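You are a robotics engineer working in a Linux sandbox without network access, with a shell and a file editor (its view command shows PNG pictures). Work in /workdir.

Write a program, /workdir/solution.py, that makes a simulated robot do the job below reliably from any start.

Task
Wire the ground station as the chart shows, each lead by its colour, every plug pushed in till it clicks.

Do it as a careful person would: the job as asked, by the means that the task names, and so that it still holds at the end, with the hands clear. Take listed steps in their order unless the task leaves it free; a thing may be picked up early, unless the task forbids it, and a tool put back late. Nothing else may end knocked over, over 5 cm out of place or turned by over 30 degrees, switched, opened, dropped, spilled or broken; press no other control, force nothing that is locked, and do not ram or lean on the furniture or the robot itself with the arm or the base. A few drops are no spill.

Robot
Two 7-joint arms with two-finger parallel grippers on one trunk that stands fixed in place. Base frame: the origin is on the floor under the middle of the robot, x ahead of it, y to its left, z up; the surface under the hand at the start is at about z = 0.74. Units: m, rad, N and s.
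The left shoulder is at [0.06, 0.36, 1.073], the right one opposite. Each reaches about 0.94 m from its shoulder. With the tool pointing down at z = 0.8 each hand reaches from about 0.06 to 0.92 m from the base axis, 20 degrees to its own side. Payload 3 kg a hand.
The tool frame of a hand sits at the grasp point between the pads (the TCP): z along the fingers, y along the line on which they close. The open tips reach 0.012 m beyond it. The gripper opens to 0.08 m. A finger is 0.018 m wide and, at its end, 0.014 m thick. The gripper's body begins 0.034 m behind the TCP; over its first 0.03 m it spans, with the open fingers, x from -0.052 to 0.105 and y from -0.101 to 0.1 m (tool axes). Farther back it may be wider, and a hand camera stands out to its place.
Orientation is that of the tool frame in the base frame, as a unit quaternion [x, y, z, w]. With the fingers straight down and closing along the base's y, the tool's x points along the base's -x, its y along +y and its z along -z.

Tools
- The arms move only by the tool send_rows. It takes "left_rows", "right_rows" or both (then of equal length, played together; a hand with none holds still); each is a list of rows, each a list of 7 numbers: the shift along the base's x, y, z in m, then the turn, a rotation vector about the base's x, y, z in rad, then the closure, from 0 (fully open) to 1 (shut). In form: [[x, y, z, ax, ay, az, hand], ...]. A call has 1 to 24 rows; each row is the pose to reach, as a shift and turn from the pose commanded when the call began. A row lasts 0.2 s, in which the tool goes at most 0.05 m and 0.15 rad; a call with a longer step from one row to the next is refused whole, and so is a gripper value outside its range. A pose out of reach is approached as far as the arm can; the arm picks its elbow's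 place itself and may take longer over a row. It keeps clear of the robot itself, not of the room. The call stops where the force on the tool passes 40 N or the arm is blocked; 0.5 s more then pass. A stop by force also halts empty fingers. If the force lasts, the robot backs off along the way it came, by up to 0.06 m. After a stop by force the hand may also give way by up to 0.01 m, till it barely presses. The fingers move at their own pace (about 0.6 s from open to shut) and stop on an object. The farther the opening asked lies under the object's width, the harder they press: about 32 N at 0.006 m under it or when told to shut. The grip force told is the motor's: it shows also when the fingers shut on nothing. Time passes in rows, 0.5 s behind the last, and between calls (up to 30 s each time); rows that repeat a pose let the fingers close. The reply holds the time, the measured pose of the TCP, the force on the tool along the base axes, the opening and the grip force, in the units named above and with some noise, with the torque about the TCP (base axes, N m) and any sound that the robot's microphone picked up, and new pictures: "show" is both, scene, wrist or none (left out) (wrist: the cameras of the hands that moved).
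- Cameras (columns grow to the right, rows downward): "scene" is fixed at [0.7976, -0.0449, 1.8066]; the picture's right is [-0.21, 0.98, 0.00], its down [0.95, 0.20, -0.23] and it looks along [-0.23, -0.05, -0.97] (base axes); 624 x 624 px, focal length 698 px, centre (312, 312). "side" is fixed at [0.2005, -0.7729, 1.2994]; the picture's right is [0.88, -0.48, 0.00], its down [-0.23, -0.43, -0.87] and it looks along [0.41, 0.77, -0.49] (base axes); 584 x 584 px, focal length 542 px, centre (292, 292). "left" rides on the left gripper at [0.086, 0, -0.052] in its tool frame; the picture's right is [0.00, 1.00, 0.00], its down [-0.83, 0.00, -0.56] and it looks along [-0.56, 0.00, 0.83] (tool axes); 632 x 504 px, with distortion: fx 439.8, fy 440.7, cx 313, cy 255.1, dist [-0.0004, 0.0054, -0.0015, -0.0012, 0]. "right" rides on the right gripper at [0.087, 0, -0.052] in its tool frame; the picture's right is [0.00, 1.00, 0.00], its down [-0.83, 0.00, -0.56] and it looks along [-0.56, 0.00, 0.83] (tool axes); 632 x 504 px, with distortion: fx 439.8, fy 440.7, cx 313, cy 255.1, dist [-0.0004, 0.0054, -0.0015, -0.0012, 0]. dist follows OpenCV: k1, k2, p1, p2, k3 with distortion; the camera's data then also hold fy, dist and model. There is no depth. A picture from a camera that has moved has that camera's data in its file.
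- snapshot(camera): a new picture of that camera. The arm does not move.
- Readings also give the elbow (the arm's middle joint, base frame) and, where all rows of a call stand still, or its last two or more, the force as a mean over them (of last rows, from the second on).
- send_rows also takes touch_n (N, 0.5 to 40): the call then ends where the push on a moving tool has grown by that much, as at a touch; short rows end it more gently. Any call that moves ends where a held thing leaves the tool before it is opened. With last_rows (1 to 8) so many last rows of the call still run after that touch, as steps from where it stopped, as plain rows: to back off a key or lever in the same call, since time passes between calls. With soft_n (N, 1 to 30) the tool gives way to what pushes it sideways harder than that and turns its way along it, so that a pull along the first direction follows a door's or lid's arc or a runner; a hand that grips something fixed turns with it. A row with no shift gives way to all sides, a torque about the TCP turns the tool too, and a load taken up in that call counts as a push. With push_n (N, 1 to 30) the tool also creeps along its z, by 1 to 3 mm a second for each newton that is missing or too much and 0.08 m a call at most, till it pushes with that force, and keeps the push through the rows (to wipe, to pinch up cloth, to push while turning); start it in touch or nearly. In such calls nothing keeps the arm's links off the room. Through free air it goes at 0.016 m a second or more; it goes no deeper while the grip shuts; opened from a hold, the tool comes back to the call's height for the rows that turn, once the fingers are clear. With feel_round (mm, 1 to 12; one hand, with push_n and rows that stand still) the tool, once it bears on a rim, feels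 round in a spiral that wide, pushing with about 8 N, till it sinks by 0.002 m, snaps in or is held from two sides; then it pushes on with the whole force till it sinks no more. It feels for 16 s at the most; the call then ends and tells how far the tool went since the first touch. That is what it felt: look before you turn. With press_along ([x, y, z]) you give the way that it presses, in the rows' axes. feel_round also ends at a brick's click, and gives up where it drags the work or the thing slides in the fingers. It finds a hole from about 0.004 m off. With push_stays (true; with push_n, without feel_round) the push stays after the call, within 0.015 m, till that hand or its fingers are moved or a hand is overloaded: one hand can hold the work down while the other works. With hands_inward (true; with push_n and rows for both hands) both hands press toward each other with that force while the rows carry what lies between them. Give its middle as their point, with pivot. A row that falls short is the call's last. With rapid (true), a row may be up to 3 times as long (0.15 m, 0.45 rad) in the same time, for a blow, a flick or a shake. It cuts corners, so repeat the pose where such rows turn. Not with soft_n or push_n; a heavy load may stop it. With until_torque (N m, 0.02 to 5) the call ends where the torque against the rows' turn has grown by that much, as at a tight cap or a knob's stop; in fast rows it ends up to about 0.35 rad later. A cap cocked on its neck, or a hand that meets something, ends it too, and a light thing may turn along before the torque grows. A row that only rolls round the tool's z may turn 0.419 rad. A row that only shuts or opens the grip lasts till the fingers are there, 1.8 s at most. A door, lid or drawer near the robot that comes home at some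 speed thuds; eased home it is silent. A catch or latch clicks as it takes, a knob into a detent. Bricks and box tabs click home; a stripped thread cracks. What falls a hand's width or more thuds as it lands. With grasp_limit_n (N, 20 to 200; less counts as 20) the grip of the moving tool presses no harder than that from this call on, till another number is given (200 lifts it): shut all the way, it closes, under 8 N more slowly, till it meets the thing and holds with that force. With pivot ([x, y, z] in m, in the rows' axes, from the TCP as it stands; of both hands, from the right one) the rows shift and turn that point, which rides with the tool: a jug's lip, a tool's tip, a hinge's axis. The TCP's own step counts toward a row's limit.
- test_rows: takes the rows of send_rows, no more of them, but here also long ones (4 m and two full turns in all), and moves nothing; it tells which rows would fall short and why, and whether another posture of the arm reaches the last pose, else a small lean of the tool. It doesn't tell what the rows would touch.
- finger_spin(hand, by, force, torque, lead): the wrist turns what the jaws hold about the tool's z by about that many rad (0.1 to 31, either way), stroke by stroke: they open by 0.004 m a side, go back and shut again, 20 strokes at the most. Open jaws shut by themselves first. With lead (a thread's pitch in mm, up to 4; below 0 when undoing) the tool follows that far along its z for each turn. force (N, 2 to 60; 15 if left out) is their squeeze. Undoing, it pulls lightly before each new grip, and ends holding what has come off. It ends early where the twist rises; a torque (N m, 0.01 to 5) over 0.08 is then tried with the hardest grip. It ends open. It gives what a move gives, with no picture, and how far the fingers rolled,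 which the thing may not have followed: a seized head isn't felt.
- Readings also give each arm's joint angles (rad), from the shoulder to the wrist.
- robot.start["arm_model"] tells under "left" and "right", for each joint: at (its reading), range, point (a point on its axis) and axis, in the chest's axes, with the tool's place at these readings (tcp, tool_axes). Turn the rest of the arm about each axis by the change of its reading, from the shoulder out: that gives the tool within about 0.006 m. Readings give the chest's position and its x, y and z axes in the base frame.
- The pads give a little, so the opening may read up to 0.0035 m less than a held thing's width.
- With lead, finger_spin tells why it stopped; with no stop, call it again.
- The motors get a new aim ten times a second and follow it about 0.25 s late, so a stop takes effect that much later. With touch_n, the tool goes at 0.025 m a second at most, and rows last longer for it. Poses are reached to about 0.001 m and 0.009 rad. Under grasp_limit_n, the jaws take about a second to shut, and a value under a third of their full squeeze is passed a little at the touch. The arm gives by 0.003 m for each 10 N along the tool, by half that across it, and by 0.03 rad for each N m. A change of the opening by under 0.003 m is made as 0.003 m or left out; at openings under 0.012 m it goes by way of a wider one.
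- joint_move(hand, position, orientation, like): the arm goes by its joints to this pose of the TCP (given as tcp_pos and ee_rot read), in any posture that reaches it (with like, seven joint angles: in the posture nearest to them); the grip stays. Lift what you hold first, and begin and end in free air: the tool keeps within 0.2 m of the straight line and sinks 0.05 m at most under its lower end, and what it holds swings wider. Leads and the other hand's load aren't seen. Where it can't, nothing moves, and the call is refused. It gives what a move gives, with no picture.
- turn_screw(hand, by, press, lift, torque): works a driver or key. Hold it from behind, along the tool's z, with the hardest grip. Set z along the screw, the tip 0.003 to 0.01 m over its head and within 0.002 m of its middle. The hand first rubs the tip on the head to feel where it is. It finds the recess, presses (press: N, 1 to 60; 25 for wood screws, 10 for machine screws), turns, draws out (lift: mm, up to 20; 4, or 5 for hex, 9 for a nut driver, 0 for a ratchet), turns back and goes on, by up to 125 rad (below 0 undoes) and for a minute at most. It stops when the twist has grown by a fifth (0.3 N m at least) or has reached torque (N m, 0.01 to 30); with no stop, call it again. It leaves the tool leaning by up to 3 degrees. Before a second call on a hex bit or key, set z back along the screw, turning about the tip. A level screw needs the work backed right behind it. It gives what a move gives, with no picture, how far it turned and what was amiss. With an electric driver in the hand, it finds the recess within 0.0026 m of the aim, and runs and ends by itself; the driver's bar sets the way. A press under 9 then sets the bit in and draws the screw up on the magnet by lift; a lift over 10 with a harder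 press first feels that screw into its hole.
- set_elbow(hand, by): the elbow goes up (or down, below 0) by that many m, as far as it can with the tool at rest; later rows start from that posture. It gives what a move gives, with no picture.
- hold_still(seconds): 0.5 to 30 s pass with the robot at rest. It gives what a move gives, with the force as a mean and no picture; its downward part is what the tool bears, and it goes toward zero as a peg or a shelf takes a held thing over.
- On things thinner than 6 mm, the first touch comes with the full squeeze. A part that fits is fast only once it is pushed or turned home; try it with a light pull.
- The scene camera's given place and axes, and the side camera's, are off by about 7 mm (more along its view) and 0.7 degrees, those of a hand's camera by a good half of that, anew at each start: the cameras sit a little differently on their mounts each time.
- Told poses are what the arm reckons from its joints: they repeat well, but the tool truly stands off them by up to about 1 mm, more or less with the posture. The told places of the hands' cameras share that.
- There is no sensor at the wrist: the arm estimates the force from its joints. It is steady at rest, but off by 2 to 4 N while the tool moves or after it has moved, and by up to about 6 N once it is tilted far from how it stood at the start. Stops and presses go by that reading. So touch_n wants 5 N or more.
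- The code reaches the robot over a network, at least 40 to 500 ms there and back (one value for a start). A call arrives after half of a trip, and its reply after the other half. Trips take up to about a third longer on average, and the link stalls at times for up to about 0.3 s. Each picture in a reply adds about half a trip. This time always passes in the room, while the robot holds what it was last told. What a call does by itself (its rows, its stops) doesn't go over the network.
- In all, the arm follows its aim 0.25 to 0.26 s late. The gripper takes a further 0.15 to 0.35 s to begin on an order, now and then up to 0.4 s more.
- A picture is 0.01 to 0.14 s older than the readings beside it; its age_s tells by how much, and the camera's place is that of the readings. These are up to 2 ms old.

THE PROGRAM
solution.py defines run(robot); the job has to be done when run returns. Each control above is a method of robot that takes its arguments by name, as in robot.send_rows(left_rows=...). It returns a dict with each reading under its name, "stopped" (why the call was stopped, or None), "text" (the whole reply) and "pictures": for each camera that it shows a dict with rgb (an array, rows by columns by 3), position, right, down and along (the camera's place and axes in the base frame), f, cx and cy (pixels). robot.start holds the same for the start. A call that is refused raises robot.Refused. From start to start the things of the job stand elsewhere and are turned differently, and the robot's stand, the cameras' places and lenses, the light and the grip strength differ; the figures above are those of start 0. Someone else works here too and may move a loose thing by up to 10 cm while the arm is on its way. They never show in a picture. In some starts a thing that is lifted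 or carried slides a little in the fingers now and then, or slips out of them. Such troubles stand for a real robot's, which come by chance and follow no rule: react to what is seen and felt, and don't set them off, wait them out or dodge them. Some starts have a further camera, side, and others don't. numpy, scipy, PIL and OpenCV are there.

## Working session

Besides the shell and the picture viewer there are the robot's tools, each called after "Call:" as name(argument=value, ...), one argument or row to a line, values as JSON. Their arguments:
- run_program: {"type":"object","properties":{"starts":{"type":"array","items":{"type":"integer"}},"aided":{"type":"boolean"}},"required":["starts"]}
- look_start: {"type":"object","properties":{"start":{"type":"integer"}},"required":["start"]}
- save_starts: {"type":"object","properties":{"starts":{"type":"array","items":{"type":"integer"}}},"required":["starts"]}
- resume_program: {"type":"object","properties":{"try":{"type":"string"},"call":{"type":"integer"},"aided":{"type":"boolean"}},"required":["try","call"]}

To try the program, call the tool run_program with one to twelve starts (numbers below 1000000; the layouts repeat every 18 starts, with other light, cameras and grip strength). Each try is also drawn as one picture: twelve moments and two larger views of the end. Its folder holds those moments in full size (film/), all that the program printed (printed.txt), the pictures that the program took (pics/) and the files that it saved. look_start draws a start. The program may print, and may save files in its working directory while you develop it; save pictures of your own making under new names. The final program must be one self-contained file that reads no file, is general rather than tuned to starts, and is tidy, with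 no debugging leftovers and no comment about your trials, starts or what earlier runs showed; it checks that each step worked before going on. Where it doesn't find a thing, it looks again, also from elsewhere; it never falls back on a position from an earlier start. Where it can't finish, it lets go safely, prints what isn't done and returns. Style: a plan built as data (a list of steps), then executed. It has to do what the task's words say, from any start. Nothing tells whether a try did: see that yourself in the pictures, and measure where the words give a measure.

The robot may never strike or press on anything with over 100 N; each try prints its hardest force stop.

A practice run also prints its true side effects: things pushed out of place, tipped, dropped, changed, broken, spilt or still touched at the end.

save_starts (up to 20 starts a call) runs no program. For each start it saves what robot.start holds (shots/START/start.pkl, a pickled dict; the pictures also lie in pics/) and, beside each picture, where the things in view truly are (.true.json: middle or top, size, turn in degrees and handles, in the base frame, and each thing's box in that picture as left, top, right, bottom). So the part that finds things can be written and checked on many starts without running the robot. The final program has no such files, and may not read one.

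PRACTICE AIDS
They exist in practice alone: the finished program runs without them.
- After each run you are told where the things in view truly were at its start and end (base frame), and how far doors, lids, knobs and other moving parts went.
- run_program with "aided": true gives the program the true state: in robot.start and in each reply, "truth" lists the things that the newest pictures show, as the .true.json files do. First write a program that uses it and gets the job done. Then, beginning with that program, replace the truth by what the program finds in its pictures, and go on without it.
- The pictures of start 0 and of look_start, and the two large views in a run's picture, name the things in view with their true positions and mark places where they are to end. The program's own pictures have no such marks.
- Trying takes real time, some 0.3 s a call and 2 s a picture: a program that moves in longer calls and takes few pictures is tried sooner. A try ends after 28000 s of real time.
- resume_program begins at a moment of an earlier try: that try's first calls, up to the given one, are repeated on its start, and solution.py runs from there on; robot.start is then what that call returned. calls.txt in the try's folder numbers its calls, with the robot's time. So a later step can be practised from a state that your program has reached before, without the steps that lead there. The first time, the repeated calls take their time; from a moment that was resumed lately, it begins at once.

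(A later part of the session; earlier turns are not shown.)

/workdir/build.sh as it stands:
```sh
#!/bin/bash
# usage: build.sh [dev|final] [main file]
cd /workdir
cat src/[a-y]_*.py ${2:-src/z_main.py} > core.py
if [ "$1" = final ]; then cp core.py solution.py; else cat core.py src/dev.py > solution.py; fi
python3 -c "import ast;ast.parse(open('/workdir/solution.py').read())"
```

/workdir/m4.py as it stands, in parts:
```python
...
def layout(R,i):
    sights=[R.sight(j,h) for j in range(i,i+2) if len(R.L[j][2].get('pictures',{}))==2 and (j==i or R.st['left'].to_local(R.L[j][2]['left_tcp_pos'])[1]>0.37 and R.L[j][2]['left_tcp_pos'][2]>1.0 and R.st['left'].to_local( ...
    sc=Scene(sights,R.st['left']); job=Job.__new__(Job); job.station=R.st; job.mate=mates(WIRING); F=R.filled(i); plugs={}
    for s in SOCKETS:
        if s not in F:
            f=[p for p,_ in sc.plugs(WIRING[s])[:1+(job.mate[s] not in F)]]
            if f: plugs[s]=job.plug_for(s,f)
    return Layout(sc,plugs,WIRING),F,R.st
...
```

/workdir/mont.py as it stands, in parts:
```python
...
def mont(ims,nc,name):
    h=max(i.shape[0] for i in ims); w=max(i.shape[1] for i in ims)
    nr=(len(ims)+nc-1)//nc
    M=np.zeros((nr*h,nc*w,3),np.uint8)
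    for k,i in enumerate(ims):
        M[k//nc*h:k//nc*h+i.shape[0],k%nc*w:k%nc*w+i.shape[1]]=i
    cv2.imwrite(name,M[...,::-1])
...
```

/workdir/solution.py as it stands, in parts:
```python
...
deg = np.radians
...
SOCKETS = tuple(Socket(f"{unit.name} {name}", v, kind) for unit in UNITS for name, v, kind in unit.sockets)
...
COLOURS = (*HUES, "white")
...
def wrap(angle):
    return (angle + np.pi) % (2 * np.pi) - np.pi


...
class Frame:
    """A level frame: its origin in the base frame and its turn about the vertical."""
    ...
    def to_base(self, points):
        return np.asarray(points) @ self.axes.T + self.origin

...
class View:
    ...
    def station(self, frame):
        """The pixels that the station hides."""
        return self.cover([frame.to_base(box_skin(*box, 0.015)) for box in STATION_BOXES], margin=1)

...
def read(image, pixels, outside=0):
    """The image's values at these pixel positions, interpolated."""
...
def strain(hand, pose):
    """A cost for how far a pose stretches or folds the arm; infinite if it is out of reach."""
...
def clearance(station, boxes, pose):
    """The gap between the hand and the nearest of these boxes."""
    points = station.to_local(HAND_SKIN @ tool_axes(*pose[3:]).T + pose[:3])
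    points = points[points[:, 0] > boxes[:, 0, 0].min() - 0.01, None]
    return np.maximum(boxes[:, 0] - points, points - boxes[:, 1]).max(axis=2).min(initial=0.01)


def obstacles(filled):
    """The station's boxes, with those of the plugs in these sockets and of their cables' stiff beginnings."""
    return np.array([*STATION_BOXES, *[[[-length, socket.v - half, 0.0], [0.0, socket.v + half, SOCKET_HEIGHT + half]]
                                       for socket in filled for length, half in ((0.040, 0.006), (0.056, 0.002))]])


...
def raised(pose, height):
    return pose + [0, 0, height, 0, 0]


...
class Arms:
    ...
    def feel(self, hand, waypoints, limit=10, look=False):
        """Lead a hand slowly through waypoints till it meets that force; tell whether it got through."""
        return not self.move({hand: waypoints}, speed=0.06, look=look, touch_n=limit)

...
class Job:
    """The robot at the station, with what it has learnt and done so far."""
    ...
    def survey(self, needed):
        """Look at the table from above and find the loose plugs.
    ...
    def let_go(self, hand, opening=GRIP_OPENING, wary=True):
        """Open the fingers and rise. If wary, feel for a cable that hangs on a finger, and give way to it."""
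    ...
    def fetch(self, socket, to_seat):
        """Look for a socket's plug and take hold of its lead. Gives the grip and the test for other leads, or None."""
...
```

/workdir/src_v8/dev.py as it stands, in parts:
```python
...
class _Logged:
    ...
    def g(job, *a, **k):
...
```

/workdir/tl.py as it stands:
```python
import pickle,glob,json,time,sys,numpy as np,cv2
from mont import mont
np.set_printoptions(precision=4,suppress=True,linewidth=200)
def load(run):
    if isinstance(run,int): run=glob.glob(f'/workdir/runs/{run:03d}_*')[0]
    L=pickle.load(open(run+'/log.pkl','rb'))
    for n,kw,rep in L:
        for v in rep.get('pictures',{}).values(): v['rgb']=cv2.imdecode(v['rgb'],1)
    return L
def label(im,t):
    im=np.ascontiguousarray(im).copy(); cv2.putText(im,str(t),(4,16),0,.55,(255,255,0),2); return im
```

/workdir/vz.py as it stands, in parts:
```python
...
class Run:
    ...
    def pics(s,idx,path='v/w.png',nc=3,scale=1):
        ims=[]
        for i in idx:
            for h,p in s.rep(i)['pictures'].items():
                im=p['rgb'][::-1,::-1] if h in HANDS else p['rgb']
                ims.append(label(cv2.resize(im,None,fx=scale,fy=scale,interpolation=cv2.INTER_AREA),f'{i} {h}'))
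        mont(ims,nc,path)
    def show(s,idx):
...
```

View /workdir/runs/021_start7525/film.png

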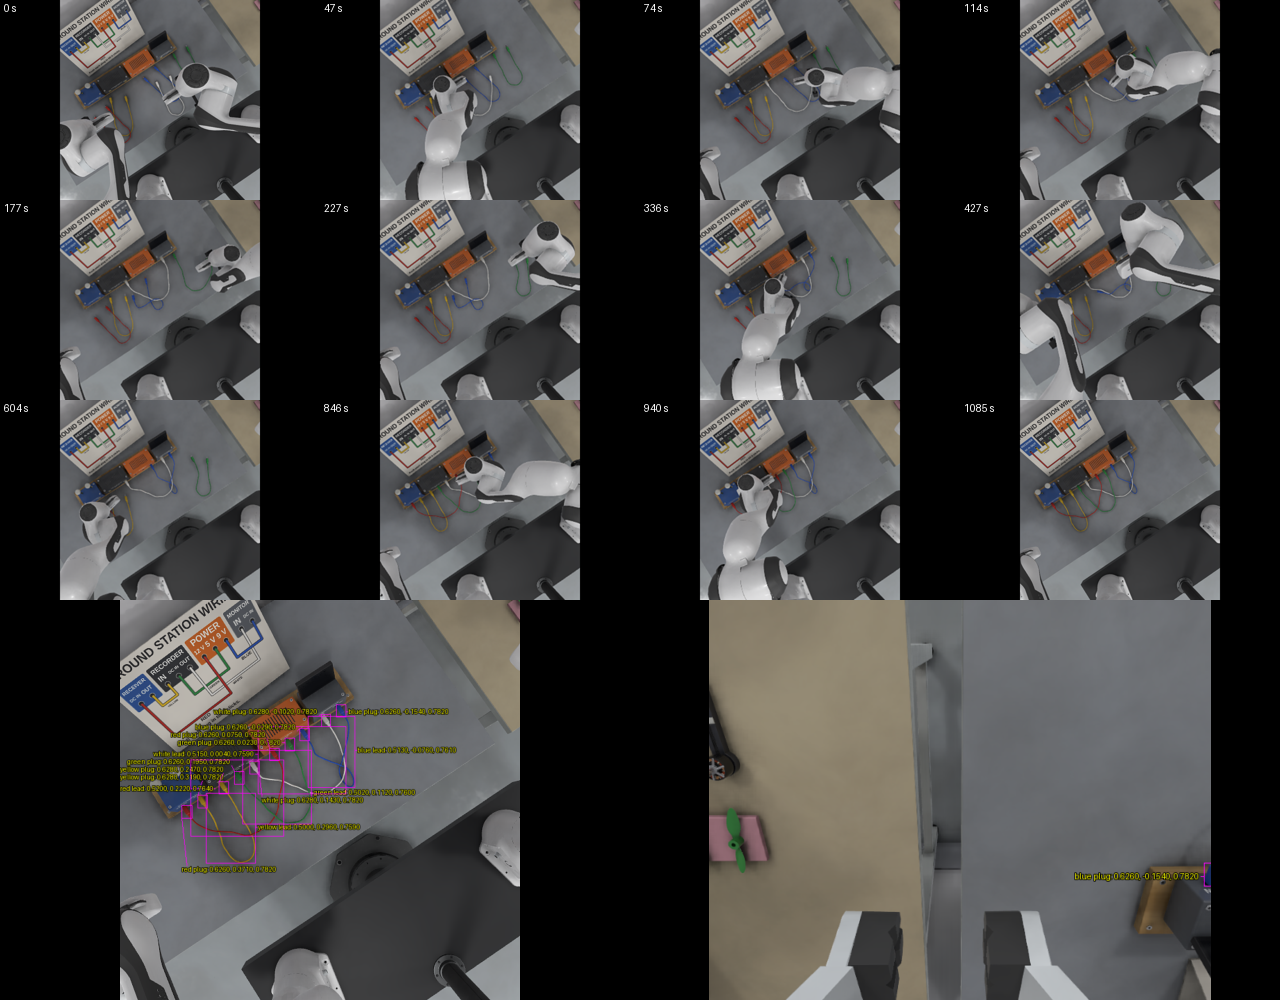

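```bash
cd /workdir && ls runs/021_start7525/pics | grep png | tr '\n' ' ' | cut -c1-3500; cat runs/021_start7525/printed.txt
```

```text
000_left.png 000_right.png 000_scene.png 000_side.png 001_left.png 001_right.png 002_left.png 002_right.png 003_left.png 003_right.png 005_left.png 005_right.png 006_left.png 006_right.png 007_left.png 007_right.png 009_left.png 009_right.png 010_left.png 010_right.png 012_left.png 012_right.png 020_left.png 028_left.png 028_right.png 030_left.png 030_right.png 038_right.png 046_left.png 046_right.png 047_left.png 047_right.png 049_left.png 049_right.png 065_left.png 065_right.png 066_left.png 066_right.png 067_left.png 067_right.png 081_left.png 081_right.png 082_left.png 082_right.png 095_left.png 095_right.png 096_left.png 096_right.png 097_left.png 097_right.png 106_right.png 110_right.png 116_left.png 116_right.png 118_left.png 118_right.png 126_left.png 126_right.png 127_left.png 127_right.png 128_left.png 128_right.png 136_left.png 136_right.png 137_left.png 137_right.png 138_left.png 138_right.png 140_left.png 140_right.png 148_left.png 148_right.png 149_left.png 149_right.png 150_left.png 150_right.png 151_left.png 151_right.png 152_left.png 152_right.png 161_left.png 161_right.png 163_left.png 163_right.png 164_left.png 164_right.png 165_left.png 165_right.png 166_left.png 166_right.png 174_left.png 174_right.png 175_left.png 175_right.png 176_left.png 176_right.png 177_left.png 177_right.png 178_left.png 178_right.png 190_left.png 190_right.png 191_left.png 191_right.png 192_left.png 192_right.png 200_left.png 206_left.png 206_right.png 207_left.png 207_right.png 208_left.png 208_right.png 215_left.png 221_left.png 221_right.png 222_left.png 222_right.png 230_left.png 237_left.png 237_right.png 238_left.png 238_right.png 239_left.png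 239_right.png 250_left.png 250_right.png 251_left.png 251_right.png 252_left.png 252_right.png 258_left.png 265_left.png 265_right.png 266_left.png 266_right.png 272_left.png 278_left.png 278_right.png 280_left.png 280_right.png 281_left.png 281_right.png 289_right.png 296_left.png 296_right.png 297_left.png 297_right.png 306_right.png 312_left.png 312_right.png 428_left.png 428_right.png 429_left.png 429_right.png 
Step wire failed: the blue plug didn't go into POWER 9 V
All plugs are in.
```

```bash
cd /workdir && python3 - <<'EOF'
from vz import *
d='runs/021_start7525/pics/'
ims=[]
for n in '096_right 097_right 106_right 110_right 116_right 118_left 126_left 128_left 136_left 138_left 140_left 148_left 150_left 152_left 161_left 163_left 166_left 174_left 178_left 190_left'.split():
    im=cv2.imread(d+n+'.png')[::-1,::-1,::-1]
    ims.append(label(cv2.resize(im,None,fx=0.6,fy=0.6,interpolation=cv2.INTER_AREA),n))
mont(ims,5,'v/w.png')
EOF
```

```text
(no output)
```

View /workdir/v/w.png

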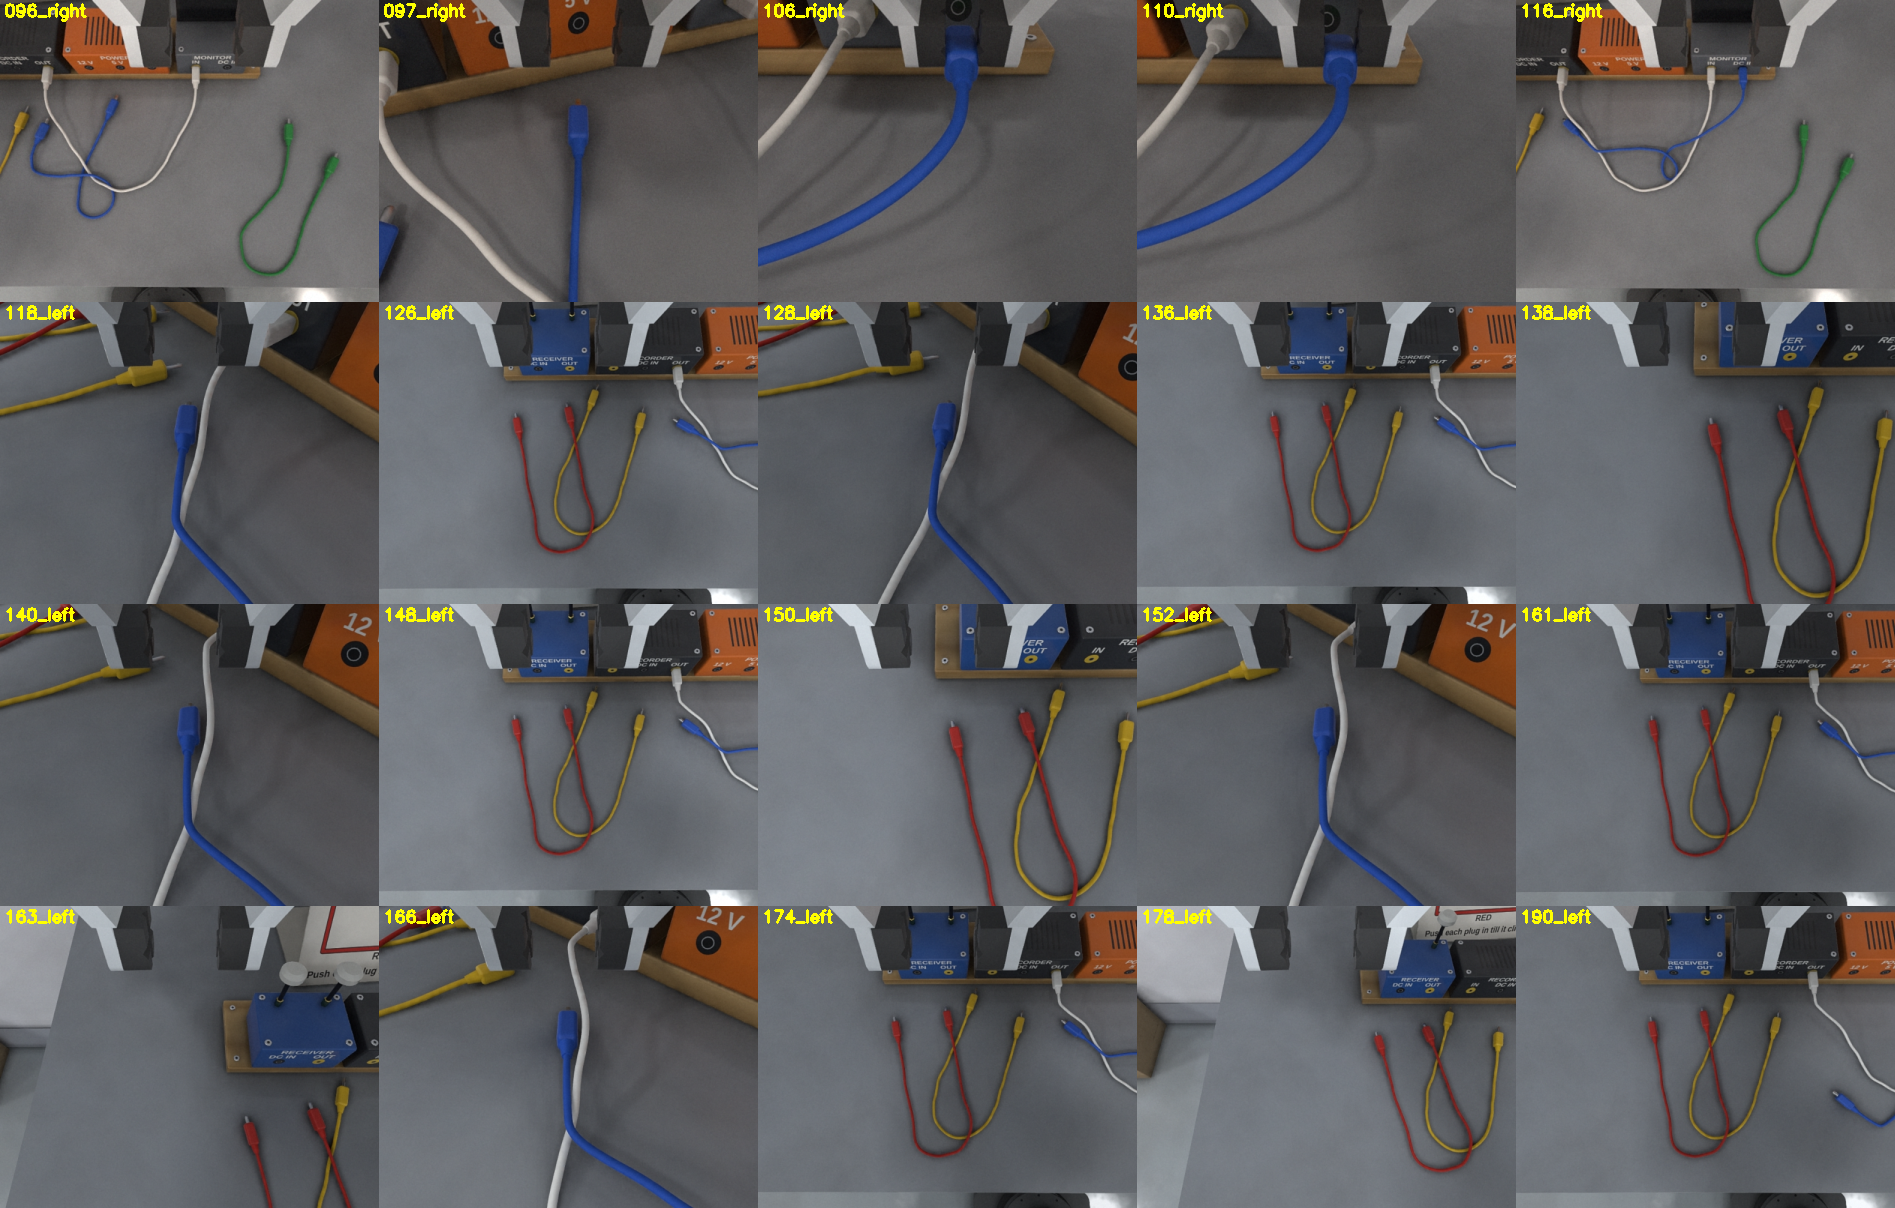

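```bash
cd /workdir && cp solution.py final_v1.py && rm -rf src_v8 && cp -r src src_v8 && ./build.sh dev
```

```text
(no output)
```

Call:
run_program(
  starts=[7525,2219],
)

```text
start 7525: the program ran to its end; ended at 1067 s after 376 calls; force stops 0; side effects: none; picture: runs/022_start7525/film.png
truly, at the start (base frame, m): yellow lead middle [0.461, 0.284, 0.743]; yellow plug middle [0.605, 0.278, 0.746], turned -110.0 degrees; yellow plug middle [0.562, 0.198, 0.746], turned -106.0 degrees; green lead middle [0.482, -0.21, 0.743]; green plug middle [0.615, -0.179, 0.746], turned -96.0 degrees; green plug middle [0.606, -0.269, 0.746], turned -96.0 degrees; white lead middle [0.396, -0.023, 0.744]; white plug middle [0.532, -0.002, 0.747], turned -99.0 degrees; white plug middle [0.519, -0.087, 0.746], turned -104.0 degrees; red lead middle [0.436, 0.339, 0.744]; red plug middle [0.553, 0.408, 0.746], turned -78.0 degrees; red plug middle [0.572, 0.32, 0.747], turned -78.0 degrees; blue lead middle [0.476, -0.034, 0.743]; blue plug middle [0.59, 0.041, 0.746], turned -76.0 degrees; blue plug middle [0.612, -0.047, 0.746], turned -76.0 degrees
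truly, at the end (base frame, m): yellow lead middle [0.5, 0.297, 0.759]; yellow plug middle [0.628, 0.319, 0.782], turned -90.0 degrees; yellow plug middle [0.628, 0.247, 0.782], turned -90.0 degrees; green lead middle [0.502, 0.112, 0.76]; green plug middle [0.626, 0.195, 0.782], turned -90.0 degrees; green plug middle [0.626, 0.023, 0.782], turned -90.0 degrees; white lead middle [0.516, 0.003, 0.76]; white plug middle [0.628, 0.143, 0.782], turned -90.0 degrees; white plug middle [0.628, -0.102, 0.782], turned -90.0 degrees; red lead middle [0.52, 0.222, 0.763]; red plug middle [0.626, 0.371, 0.782], turned -90.0 degrees; red plug middle [0.626, 0.075, 0.782], turned -90.0 degrees; blue lead middle [0.513, -0.079, 0.762]; blue plug middle [0.626, -0.154, 0.782], turned -90.0 degrees; blue plug middle [0.626, -0.029, 0.782], turned -90.0 degrees
real 820s cpu 82s; All plugs are in. | robot 1066.5

start 2219: the program ran to its end; ended at 1014 s after 376 calls; force stops 0; side effects: none; picture: runs/022_start2219/film.png
truly, at the start (base frame, m): yellow lead middle [0.594, 0.242, 0.746]; yellow plug middle [0.718, 0.173, 0.746], turned -143.0 degrees; yellow plug middle [0.635, 0.109, 0.747], turned -133.0 degrees; green lead middle [0.44, -0.338, 0.742]; green plug middle [0.545, -0.251, 0.746], turned -70.0 degrees; green plug middle [0.576, -0.336, 0.746], turned -70.0 degrees; white lead middle [0.522, -0.13, 0.743]; white plug middle [0.655, -0.091, 0.746], turned -93.0 degrees; white plug middle [0.651, -0.181, 0.746], turned -93.0 degrees; red lead middle [0.554, 0.269, 0.743]; red plug middle [0.648, 0.368, 0.746], turned -63.0 degrees; red plug middle [0.69, 0.288, 0.746], turned -64.0 degrees; blue lead middle [0.573, 0.111, 0.743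]; blue plug middle [0.705, 0.103, 0.746], turned -123.0 degrees; blue plug middle [0.676, 0.016, 0.746], turned -116.0 degrees
truly, at the end (base frame, m): yellow lead middle [0.602, 0.18, 0.759]; yellow plug middle [0.728, 0.219, 0.782], turned -90.0 degrees; yellow plug middle [0.728, 0.147, 0.782], turned -90.0 degrees; green lead middle [0.603, 0.012, 0.76]; green plug middle [0.726, 0.095, 0.782], turned -90.0 degrees; green plug middle [0.726, -0.077, 0.782], turned -90.0 degrees; white lead middle [0.611, -0.078, 0.76]; white plug middle [0.728, 0.043, 0.782], turned -90.0 degrees; white plug middle [0.728, -0.202, 0.782], turned -90.0 degrees; red lead middle [0.619, 0.123, 0.765]; red plug middle [0.726, 0.271, 0.782], turned -90.0 degrees; red plug middle [0.726, -0.025, 0.782], turned -90.0 degrees; blue lead middle [0.6, -0.182, 0.761]; blue plug middle [0.726, -0.129, 0.782], turned -90.0 degrees; blue plug middle [0.726, -0.254, 0.782], turned -90.0 degrees
real 778s cpu 65s; All plugs are in. | robot 1013.9
```

```bash
cd /workdir && cp final_v1.py solution.py && python3 tr.py '022_start*'
```

```text
== 022_start2219
  ok: d1yt d2yc 2y 1yc d9b d7bt d7bcs d6g d3g 9b 7b 4w 8w 3g 6g d0r d5rcs
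    228 WIRE #5red
    230 choose_grip -> (G(0 L [-99 313 15 10° 3°] off2 D))
    237 held [-1 0. 0 0. -0] 0.1
    239 < l row4 sank None
    240 held [-2. 0 0 0. -0] 0.103
    245 push_home -> True
  ok: 0r p p p p p p p p p p
  INSPECT 0:0.1 1:1. 2:0.7 5:0. 6:0.2 7:0.2 3:0.3 4:0.5 8:-0.2 9:-0.1
    376 All plugs are in.
== 022_start7525
  ok: 4w 8wc d9bt d6g d3gt 9b
    83 WIRE #7blue
    85 choose_grip -> (G(1 L [-93 25 15 30° 3°] off7 D))
    89 < l row2 touch None
    89 take -> None
    94 choose_grip -> (G(2 R [-97 8 14 50° 11°] off12 D side))
    98 < r row2 touch None
    98 take -> None
    104 choose_grip -> (G(4 L [-87 11 15 29° 3°] off2 D side))
    108 < l row2 touch None
    108 take -> None
    115 choose_grip -> (G(5 L [-126 -70 13 -83° 3°] off96 shift))
    119 < l row6 touch None
    120 take -> None
    127 choose_grip -> (G(5 L [-96 -2 15 43° 3°] off12 D))
    131 < l row2 touch None
    131 take -> None
    138 choose_grip -> (G(6 R [-129 -68 12 96° 3°] off88 shift))
    143 free_spot -> [-184 -99 12 96° 3°]
    147 Step wire failed: the blue plug didn't go into POWER 9 V
  ok: 7bc 0r 5r d1y 1y 2y 3g 6g p p p p p p p p p p
  INSPECT 0:0.4 1:1.4 2:1.4 5:-0.2 6:-0. 7:-0.1 3:0.2 4:0.2 8:-0.2 9:-0.
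    376 All plugs are in.
```

```bash
cd /workdir && python3 -c "
from vz import *
R=Run('022_start7525')
R.show([87,88,89,90,96,97,98,106,107,108,117,118,119,120,129,130,131,140,141,142,143])
R.pics([85,94,104,115,127,138],nc=4,scale=0.7)
" | cut -c1-150 | grep -v TEXT; python3 tr.py 022_start7525:83:84 | cut -c1-200 | head -40
```

```text
87 send_rows {'touch_n': 10, 'left_rows': 7} 289.9  
     left [-93.7  24.8  27.5] [30.2  2.8] last row [ 0.005  -0.0087 -0.0525  0.      0.      0.      1.    ] F [-0.3, -0.3, 0.5] w 0.0 q [0.384, 0.534
88 send_rows {'left_rows': 3} 291.5  
     left [-93.7  24.9  27.4] [30.2  2.8] last row [0.    0.    0.    0.    0.    0.    0.635] F [-0.3, 0.0, 0.7] w 0.0288 q [0.384, 0.534, 0.042, 2.2
89 send_rows {'touch_n': 7, 'left_rows': 6} 292.6 stopped in row 2 (left hand): the force on the tool changed by as much as was asked; the c 
     left [-93.5  25.1  25.1] [30.2  2.8] last row [ 0.      0.     -0.0125  0.      0.      0.      0.635 ] F [-0.6, 0.7, 2.1] w 0.0288 q [0.386, 0.5
     {'stopped in row 2 (left hand)': "the force on the tool changed by as much as was asked; the commanded pose now lies on the row's line, as far al
90 send_rows {'left_rows': 3} 293.8  
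     left [-93.4  25.1  25.1] [30.2  2.8] last row [ 0.      0.      0.     -0.003  -0.0017 -0.      0.635 ] F [-0.6, 0.6, 1.8] w 0.0288 q [0.386, 0.5
96 send_rows {'touch_n': 10, 'right_rows': 7} 318.4  
     right [-97.4   8.9  26.7] [50.7 10.9] last row [ 0.0077 -0.0064 -0.0525  0.      0.      0.      1.    ] F [-0.3, -0.8, 1.3] w 0.0 q [0.553, 0.80
97 send_rows {'right_rows': 3} 320.0  
     right [-97.1   9.   26.8] [50.2 10.9] last row [0.  0.  0.  0.  0.  0.  0.7] F [0.2, 0.4, 0.1] w 0.024 q [0.562, 0.806, 0.209, 1.794, -0.318, 0.3
98 send_rows {'touch_n': 7, 'right_rows': 6} 321.1 stopped in row 2 (right hand): the force on the tool changed by as much as was asked; the  
     right [-97.4   9.   25. ] [50.2 10.9] last row [ 0.      0.     -0.0116  0.      0.      0.      0.7   ] F [0.1, -0.2, 1.1] w 0.024 q [0.564, 0.8
     {'stopped in row 2 (right hand)': "the force on the tool changed by as much as was asked; the commanded pose now lies on the row's line, as far a
106 send_rows {'touch_n': 10, 'left_rows': 8} 351.9  
     left [-87.3  10.7  27.5] [28.7  2.7] last row [ 0.0097 -0.0175 -0.0524  0.      0.      0.      1.    ] F [0.0, -0.9, 0.1] w 0.0 q [0.344, 0.557,
107 send_rows {'left_rows': 3} 353.5  
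     left [-87.3  10.8  27.6] [28.7  2.7] last row [0.    0.    0.    0.    0.    0.    0.635] F [0.0, -0.4, 0.1] w 0.0288 q [0.342, 0.555, 0.094, 2.2
108 send_rows {'touch_n': 7, 'left_rows': 6} 354.5 stopped in row 2 (left hand): the force on the tool changed by as much as was asked; the c 
     left [-87.1  10.4  25. ] [28.7  2.7] last row [ 0.      0.     -0.0127  0.      0.      0.      0.635 ] F [-1.0, 1.1, 2.1] w 0.0288 q [0.344, 0.5
     {'stopped in row 2 (left hand)': "the force on the tool changed by as much as was asked; the commanded pose now lies on the row's line, as far al
117 send_rows {'touch_n': 10, 'left_rows': 7} 392.4  
     left [-126.9  -70.1   20.6] [-83.1   2.9] last row [ 0.     0.    -0.059  0.     0.     0.     1.   ] F [0.9, -0.8, 0.3] w 0.0 q [0.113, 0.653, 0
118 send_rows {'left_rows': 3} 393.8  
     left [-126.9  -70.1   20.6] [-83.1   2.9] last row [0.  0.  0.  0.  0.  0.  0.8] F [1.0, -0.9, 0.0] w 0.0161 q [0.113, 0.653, 0.438, 2.155, -0.58
119 send_rows {'touch_n': 7, 'left_rows': 6} 395.5 stopped in row 6 (left hand): the force on the tool changed by as much as was asked; the c 
     left [-126.6  -69.9   16.7] [-83.1   2.9] last row [ 0.      0.     -0.0077  0.      0.      0.      0.8   ] F [1.2, -0.9, 2.4] w 0.0161 q [0.119
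     {'stopped in row 6 (left hand)': "the force on the tool changed by as much as was asked; the commanded pose now lies on the row's line, as far al
120 send_rows {'left_rows': 3} 396.7  
     left [-126.8  -70.    16.4] [-83.1   2.9] last row [ 0.      0.      0.     -0.0007  0.0054 -0.      1.    ] F [0.1, -0.4, 3.7] w 0.0 q [0.119, 0
129 send_rows {'touch_n': 10, 'left_rows': 7} 433.3  
     left [-96.1  -1.9  26.9] [43.6  3. ] last row [ 0.0069 -0.0073 -0.0525  0.      0.      0.      1.    ] F [0.8, 2.0, 0.8] w 0.0 q [0.084, 0.597, 
130 send_rows {'left_rows': 3} 434.9  
     left [-96.2  -1.8  26.9] [43.6  3. ] last row [0.  0.  0.  0.  0.  0.  0.7] F [1.1, 2.4, 0.6] w 0.024 q [0.084, 0.597, 0.354, 2.178, -0.6, 0.443,
131 send_rows {'touch_n': 7, 'left_rows': 6} 436.0 stopped in row 2 (left hand): the force on the tool changed by as much as was asked; the c 
     left [-96.   -1.9  24.8] [43.6  3. ] last row [ 0.      0.     -0.0125  0.      0.      0.      0.7   ] F [0.7, 2.1, 1.7] w 0.024 q [0.089, 0.602
     {'stopped in row 2 (left hand)': "the force on the tool changed by as much as was asked; the commanded pose now lies on the row's line, as far al
140 send_rows {'touch_n': 10, 'right_rows': 7} 470.5  
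     right [-129.6  -67.    20.7] [95.8  2.7] last row [ 0.     0.    -0.059  0.     0.     0.     1.   ] F [-1.4, -0.1, 1.3] w 0.0 q [0.253, 0.747, 0
141 send_rows {'right_rows': 3} 471.9  
     right [-129.6  -67.    20.7] [95.7  2.7] last row [0.  0.  0.  0.  0.  0.  0.8] F [-1.5, -0.1, 1.2] w 0.0161 q [0.253, 0.747, 0.445, 1.972, -0.53
142 send_rows {'touch_n': 7, 'right_rows': 6} 473.7  
     right [-129.2  -67.2   13.1] [95.7  2.7] last row [ 0.      0.     -0.0077  0.      0.      0.      0.8   ] F [0.0, 1.4, -0.3] w 0.0161 q [0.262,
143 send_rows {'right_rows': 3} 475.3  
     right [-129.2  -67.2   13.1] [95.8  2.7] last row [0. 0. 0. 0. 0. 0. 1.] F [-0.1, 1.4, -0.3] w 0.0026 q [0.262, 0.763, 0.435, 1.965, -0.543, 0.50
== 022_start7525
    [83 277.2] WIRE #7blue
    [84 279.4] choose_grip -> (G(1.3 left [-91.3 26.2 15.0 33° 3.0°] off2 D))
    [85 284.3] look_closely -> ([-89.1 30.3 5.8 48° -5.7°])
    [85 284.3] choose_grip -> (G(1.5 left [-93.8 25.1 15.0 30° 3.0°] off7 D))
    [89 292.6] < l row2 touch None
    [89 292.6] take -> None
    [93 308.5] choose_grip -> (G(3.2 right [-92.0 14.7 13.8 35° 3.0°] off2 D side))
    [94 313.2] look_closely -> ([-89.9 17.8 4.9 50° -6.0°])
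    [94 313.2] choose_grip -> (G(2.9 right [-97.6 8.5 14.8 50° 11.0°] off12 D side))
    [98 321.1] < r row2 touch None
    [98 321.1] take -> None
    [103 340.3] choose_grip -> (G(4.5 left [-95.3 2.9 19.0 47° 11.0°] off12 D))
    [104 345.6] look_closely -> ([-85.6 12.5 6.1 47° -5.5°])
    [104 345.6] choose_grip -> (G(4.5 left [-87.0 11.0 15.0 29° 3.0°] off2 D side))
    [108 354.5] < l row2 touch None
    [108 354.5] take -> None
    [114 377.0] choose_grip -> (G(5.6 left [-129.5 -66.4 13.3 -86° 3.0°] off88 shift))
    [115 382.5] look_closely -> ([-84.8 7.9 6.1 47° -5.7°])
    [115 382.5] choose_grip -> (G(5.7 left [-126.8 -70.4 13.3 -83° 3.0°] off96 shift))
    [119 395.5] < l row6 touch None
    [120 396.7] take -> None
    [126 421.6] choose_grip -> (G(4.8 left [-97.3 -5.2 16.0 46° 11.0°] off12 D side))
    [127 427.5] look_closely -> ([-87.3 5.9 5.9 43° -4.7°])
    [127 427.5] choose_grip -> (G(5.0 left [-96.0 -2.4 15.0 43° 3.0°] off12 D))
    [131 436.0] < l row2 touch None
    [131 436.0] take -> None
    [137 458.6] choose_grip -> (G(5.9 right [-130.0 -69.6 12.1 97° 3.0°] off88 shift))
    [138 463.8] look_closely -> ([-85.3 2.2 4.8 46° -5.8°])
    [138 463.8] choose_grip -> (G(6.0 right [-129.3 -68.1 12.1 96° 3.0°] off88 shift))
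    [143 475.3] take -> G(6.0 right [-129.3 -68.1 12.1 96° 3.0°] off88 shift)
    [143 475.3] free_spot -> [-184.1 -99.0 12.1 96° 3.0°]
    [147 492.2] shift -> True
```

View /workdir/v/w.png

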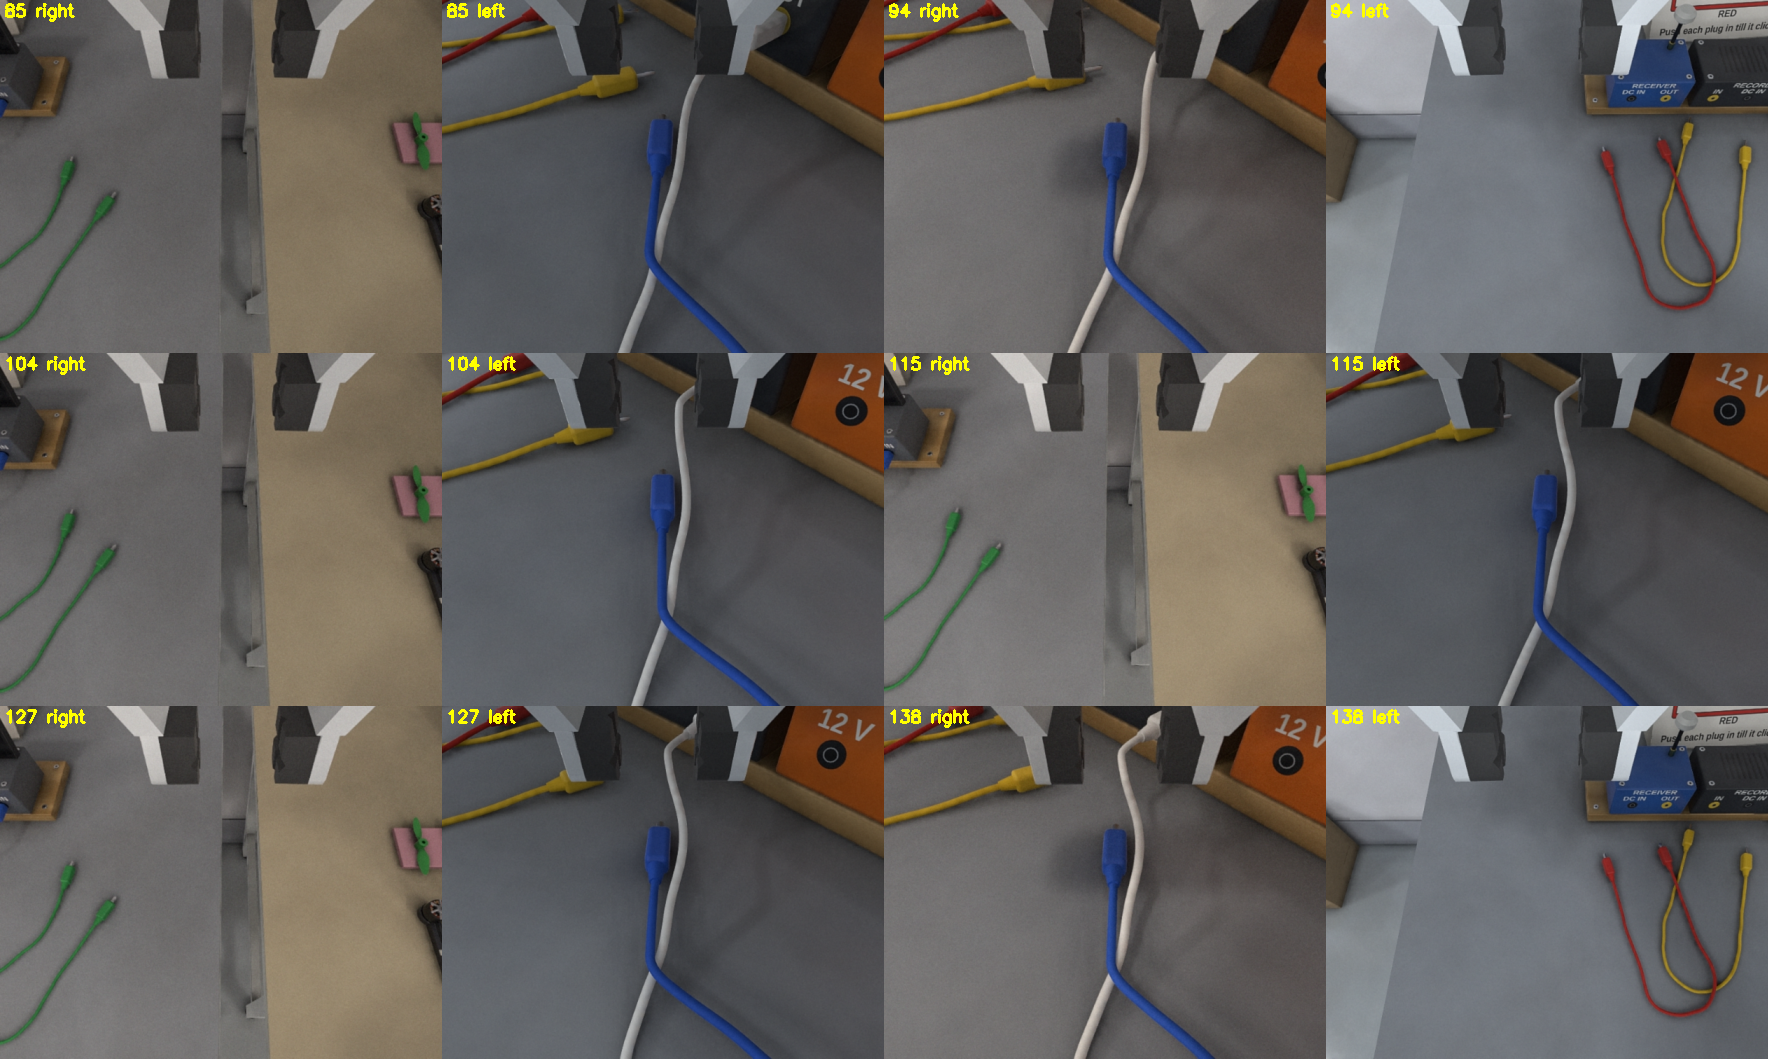

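```bash
cd /workdir && cat src/inject.py | head -40; cat > src/scramble.py <<'EOF'


# throwaway: shuffle some leads with the robot before the job starts
_chart = Job.study_chart
def _scramble(job):
    _chart(job)
    rng = np.random.default_rng(int(abs(job.arms.robot.start["left_tcp_pos"][0]) * 1e4) + int(np.asarray(job.arms.robot.start["pictures"]["left"]["rgb"]).sum()) % 9973)
    arms = job.arms
    for colour in rng.permutation(COLOURS)[:4]:
        ends = [s for s in SOCKETS if job.wiring[s] == colour]
        job.survey(COLOURS)
        if not all(s in job.layout.spots for s in ends): continue
        spots = np.array([job.layout.spots[s] for s in ends]); mid = spots[:, :2].mean(axis=0)
        for _ in range(200):
            yaw = rng.uniform(-1, 1) * deg(38); c = np.array([rng.uniform(-0.15, -0.06), mid[1] + rng.uniform(-0.09, 0.09)])
            goals = [c + s * 0.045 * np.array([-np.sin(yaw), np.cos(yaw)]) for s in (1, -1)]
            if max(g[0] for g in goals) < -0.055 and max(abs(g[1]) for g in goals) < 0.42 and abs(yaw - spots[:, 2].mean()) < deg(50): break
        order = [0, 1] if c[1] > mid[1] else [1, 0]
        print("SCRAMBLE", colour, mid, c, np.degrees(yaw).round())
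        for k in order:
            try: hold = job.fetch(ends[k], False)
            except Trouble: continue
            if not hold: continue
            grip = hold[0]; hand = grip.hand; st = job.station[hand]
            turn = wrap(st.yaw + yaw - grip.plug[3]) if grip.offset < 0.04 else 0.0
            pose = grip.pose + [0, 0, 0, turn, 0]
            pose[:2] = st.to_base([*goals[k], 0])[:2] + Frame(np.zeros(3), turn).to_base(grip.pose[:3] - grip.plug[:3])[:2]
            while clearance(st, obstacles(set()), pose) < 0.004: pose[0] -= 0.005
            if strain(hand, pose) < np.inf:
                arms.feel(hand, [raised(arms.pose[hand], 0.035), raised(pose, 0.035), raised(pose, 0.008)])
            job.let_go(hand, grip.opening, wary=False)
    job.failed_grips.clear(); job.shifts = job.misses = 0
    print("SCRAMBLED")
Job.study_chart = _scramble
EOF
cat build.sh | grep cat; ./build.sh dev && python3 -c "
import re
s=open('solution.py').read()
print('scramble' in s)"; cat src/scramble.py >> solution.py; python3 -c "import solution"
```

```text
_carry, _press = Job.carry, Job.press
_state = {}
def _rng(job):
    if "rng" not in _state:
        _state.update(rng=np.random.default_rng(int(abs(sum(job.arms.robot.start["left_tcp_pos"])) * 1e4)), drops=0, pulled=False)
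    return _state["rng"]
def carry(self, socket, grip):
    rng = _rng(self)
    if _state["drops"] < 3 and rng.random() < 0.3:
        _state["drops"] += 1
        hand, station = grip.hand, self.station[grip.hand]
        ready = self.ready_pose(socket, grip)
        up = self.above(hand, self.arms.pose[hand], self.CLEAR_HEIGHT)
        back = up - [*(max(station.to_local(up[:3])[0] + 0.06, 0) * heading(station.yaw)), 0, 0]
        path = self.arms.spread(hand, [up, back, self.above(hand, ready, self.CLEAR_HEIGHT), ready], 0.06)
        n = int(rng.uniform(0.15, 1.0) * len(path))
        self.arms.feel(hand, path[:n + 1])
        self.arms.grip(hand, 0.022); self.arms.grip(hand, 0.0)
        print("   DROPPED at", _fmt(self, self.arms.pose[hand]), self.arms.opening(hand))
        return False
    return _carry(self, socket, grip)
def press(self, socket):
    rng = _rng(self)
    if not _state["pulled"]:
        _state["pulled"] = True
        s = SOCKETS[rng.integers(10)]
        hand = min(HANDS, key=lambda hand: self.can_seat(hand, s))
        plug = seat(self.station[hand], s)
        pose = raised(moved(plug, -0.002), 0.0085) + [0, 0, 0, 0, deg(3)]
        self.approach(hand, self.above(hand, pose, 0.12))
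        self.take(Grip(0.0, hand, plug, 0.002, pose, raised(pose, 0.012), GRIP_OPENING, True, False))
        self.arms.move({hand: [moved(pose, -rng.uniform(0.016, 0.03))]}, speed=0.03)
        self.let_go(hand, wary=False)
        print("   PULLED", _fmt(self, s))
    return _press(self, socket)
Job.carry, Job.press = carry, press
cat src/[a-y]_*.py ${2:-src/z_main.py} > core.py
if [ "$1" = final ]; then cp core.py solution.py; else cat core.py src/dev.py > solution.py; fi
False
```

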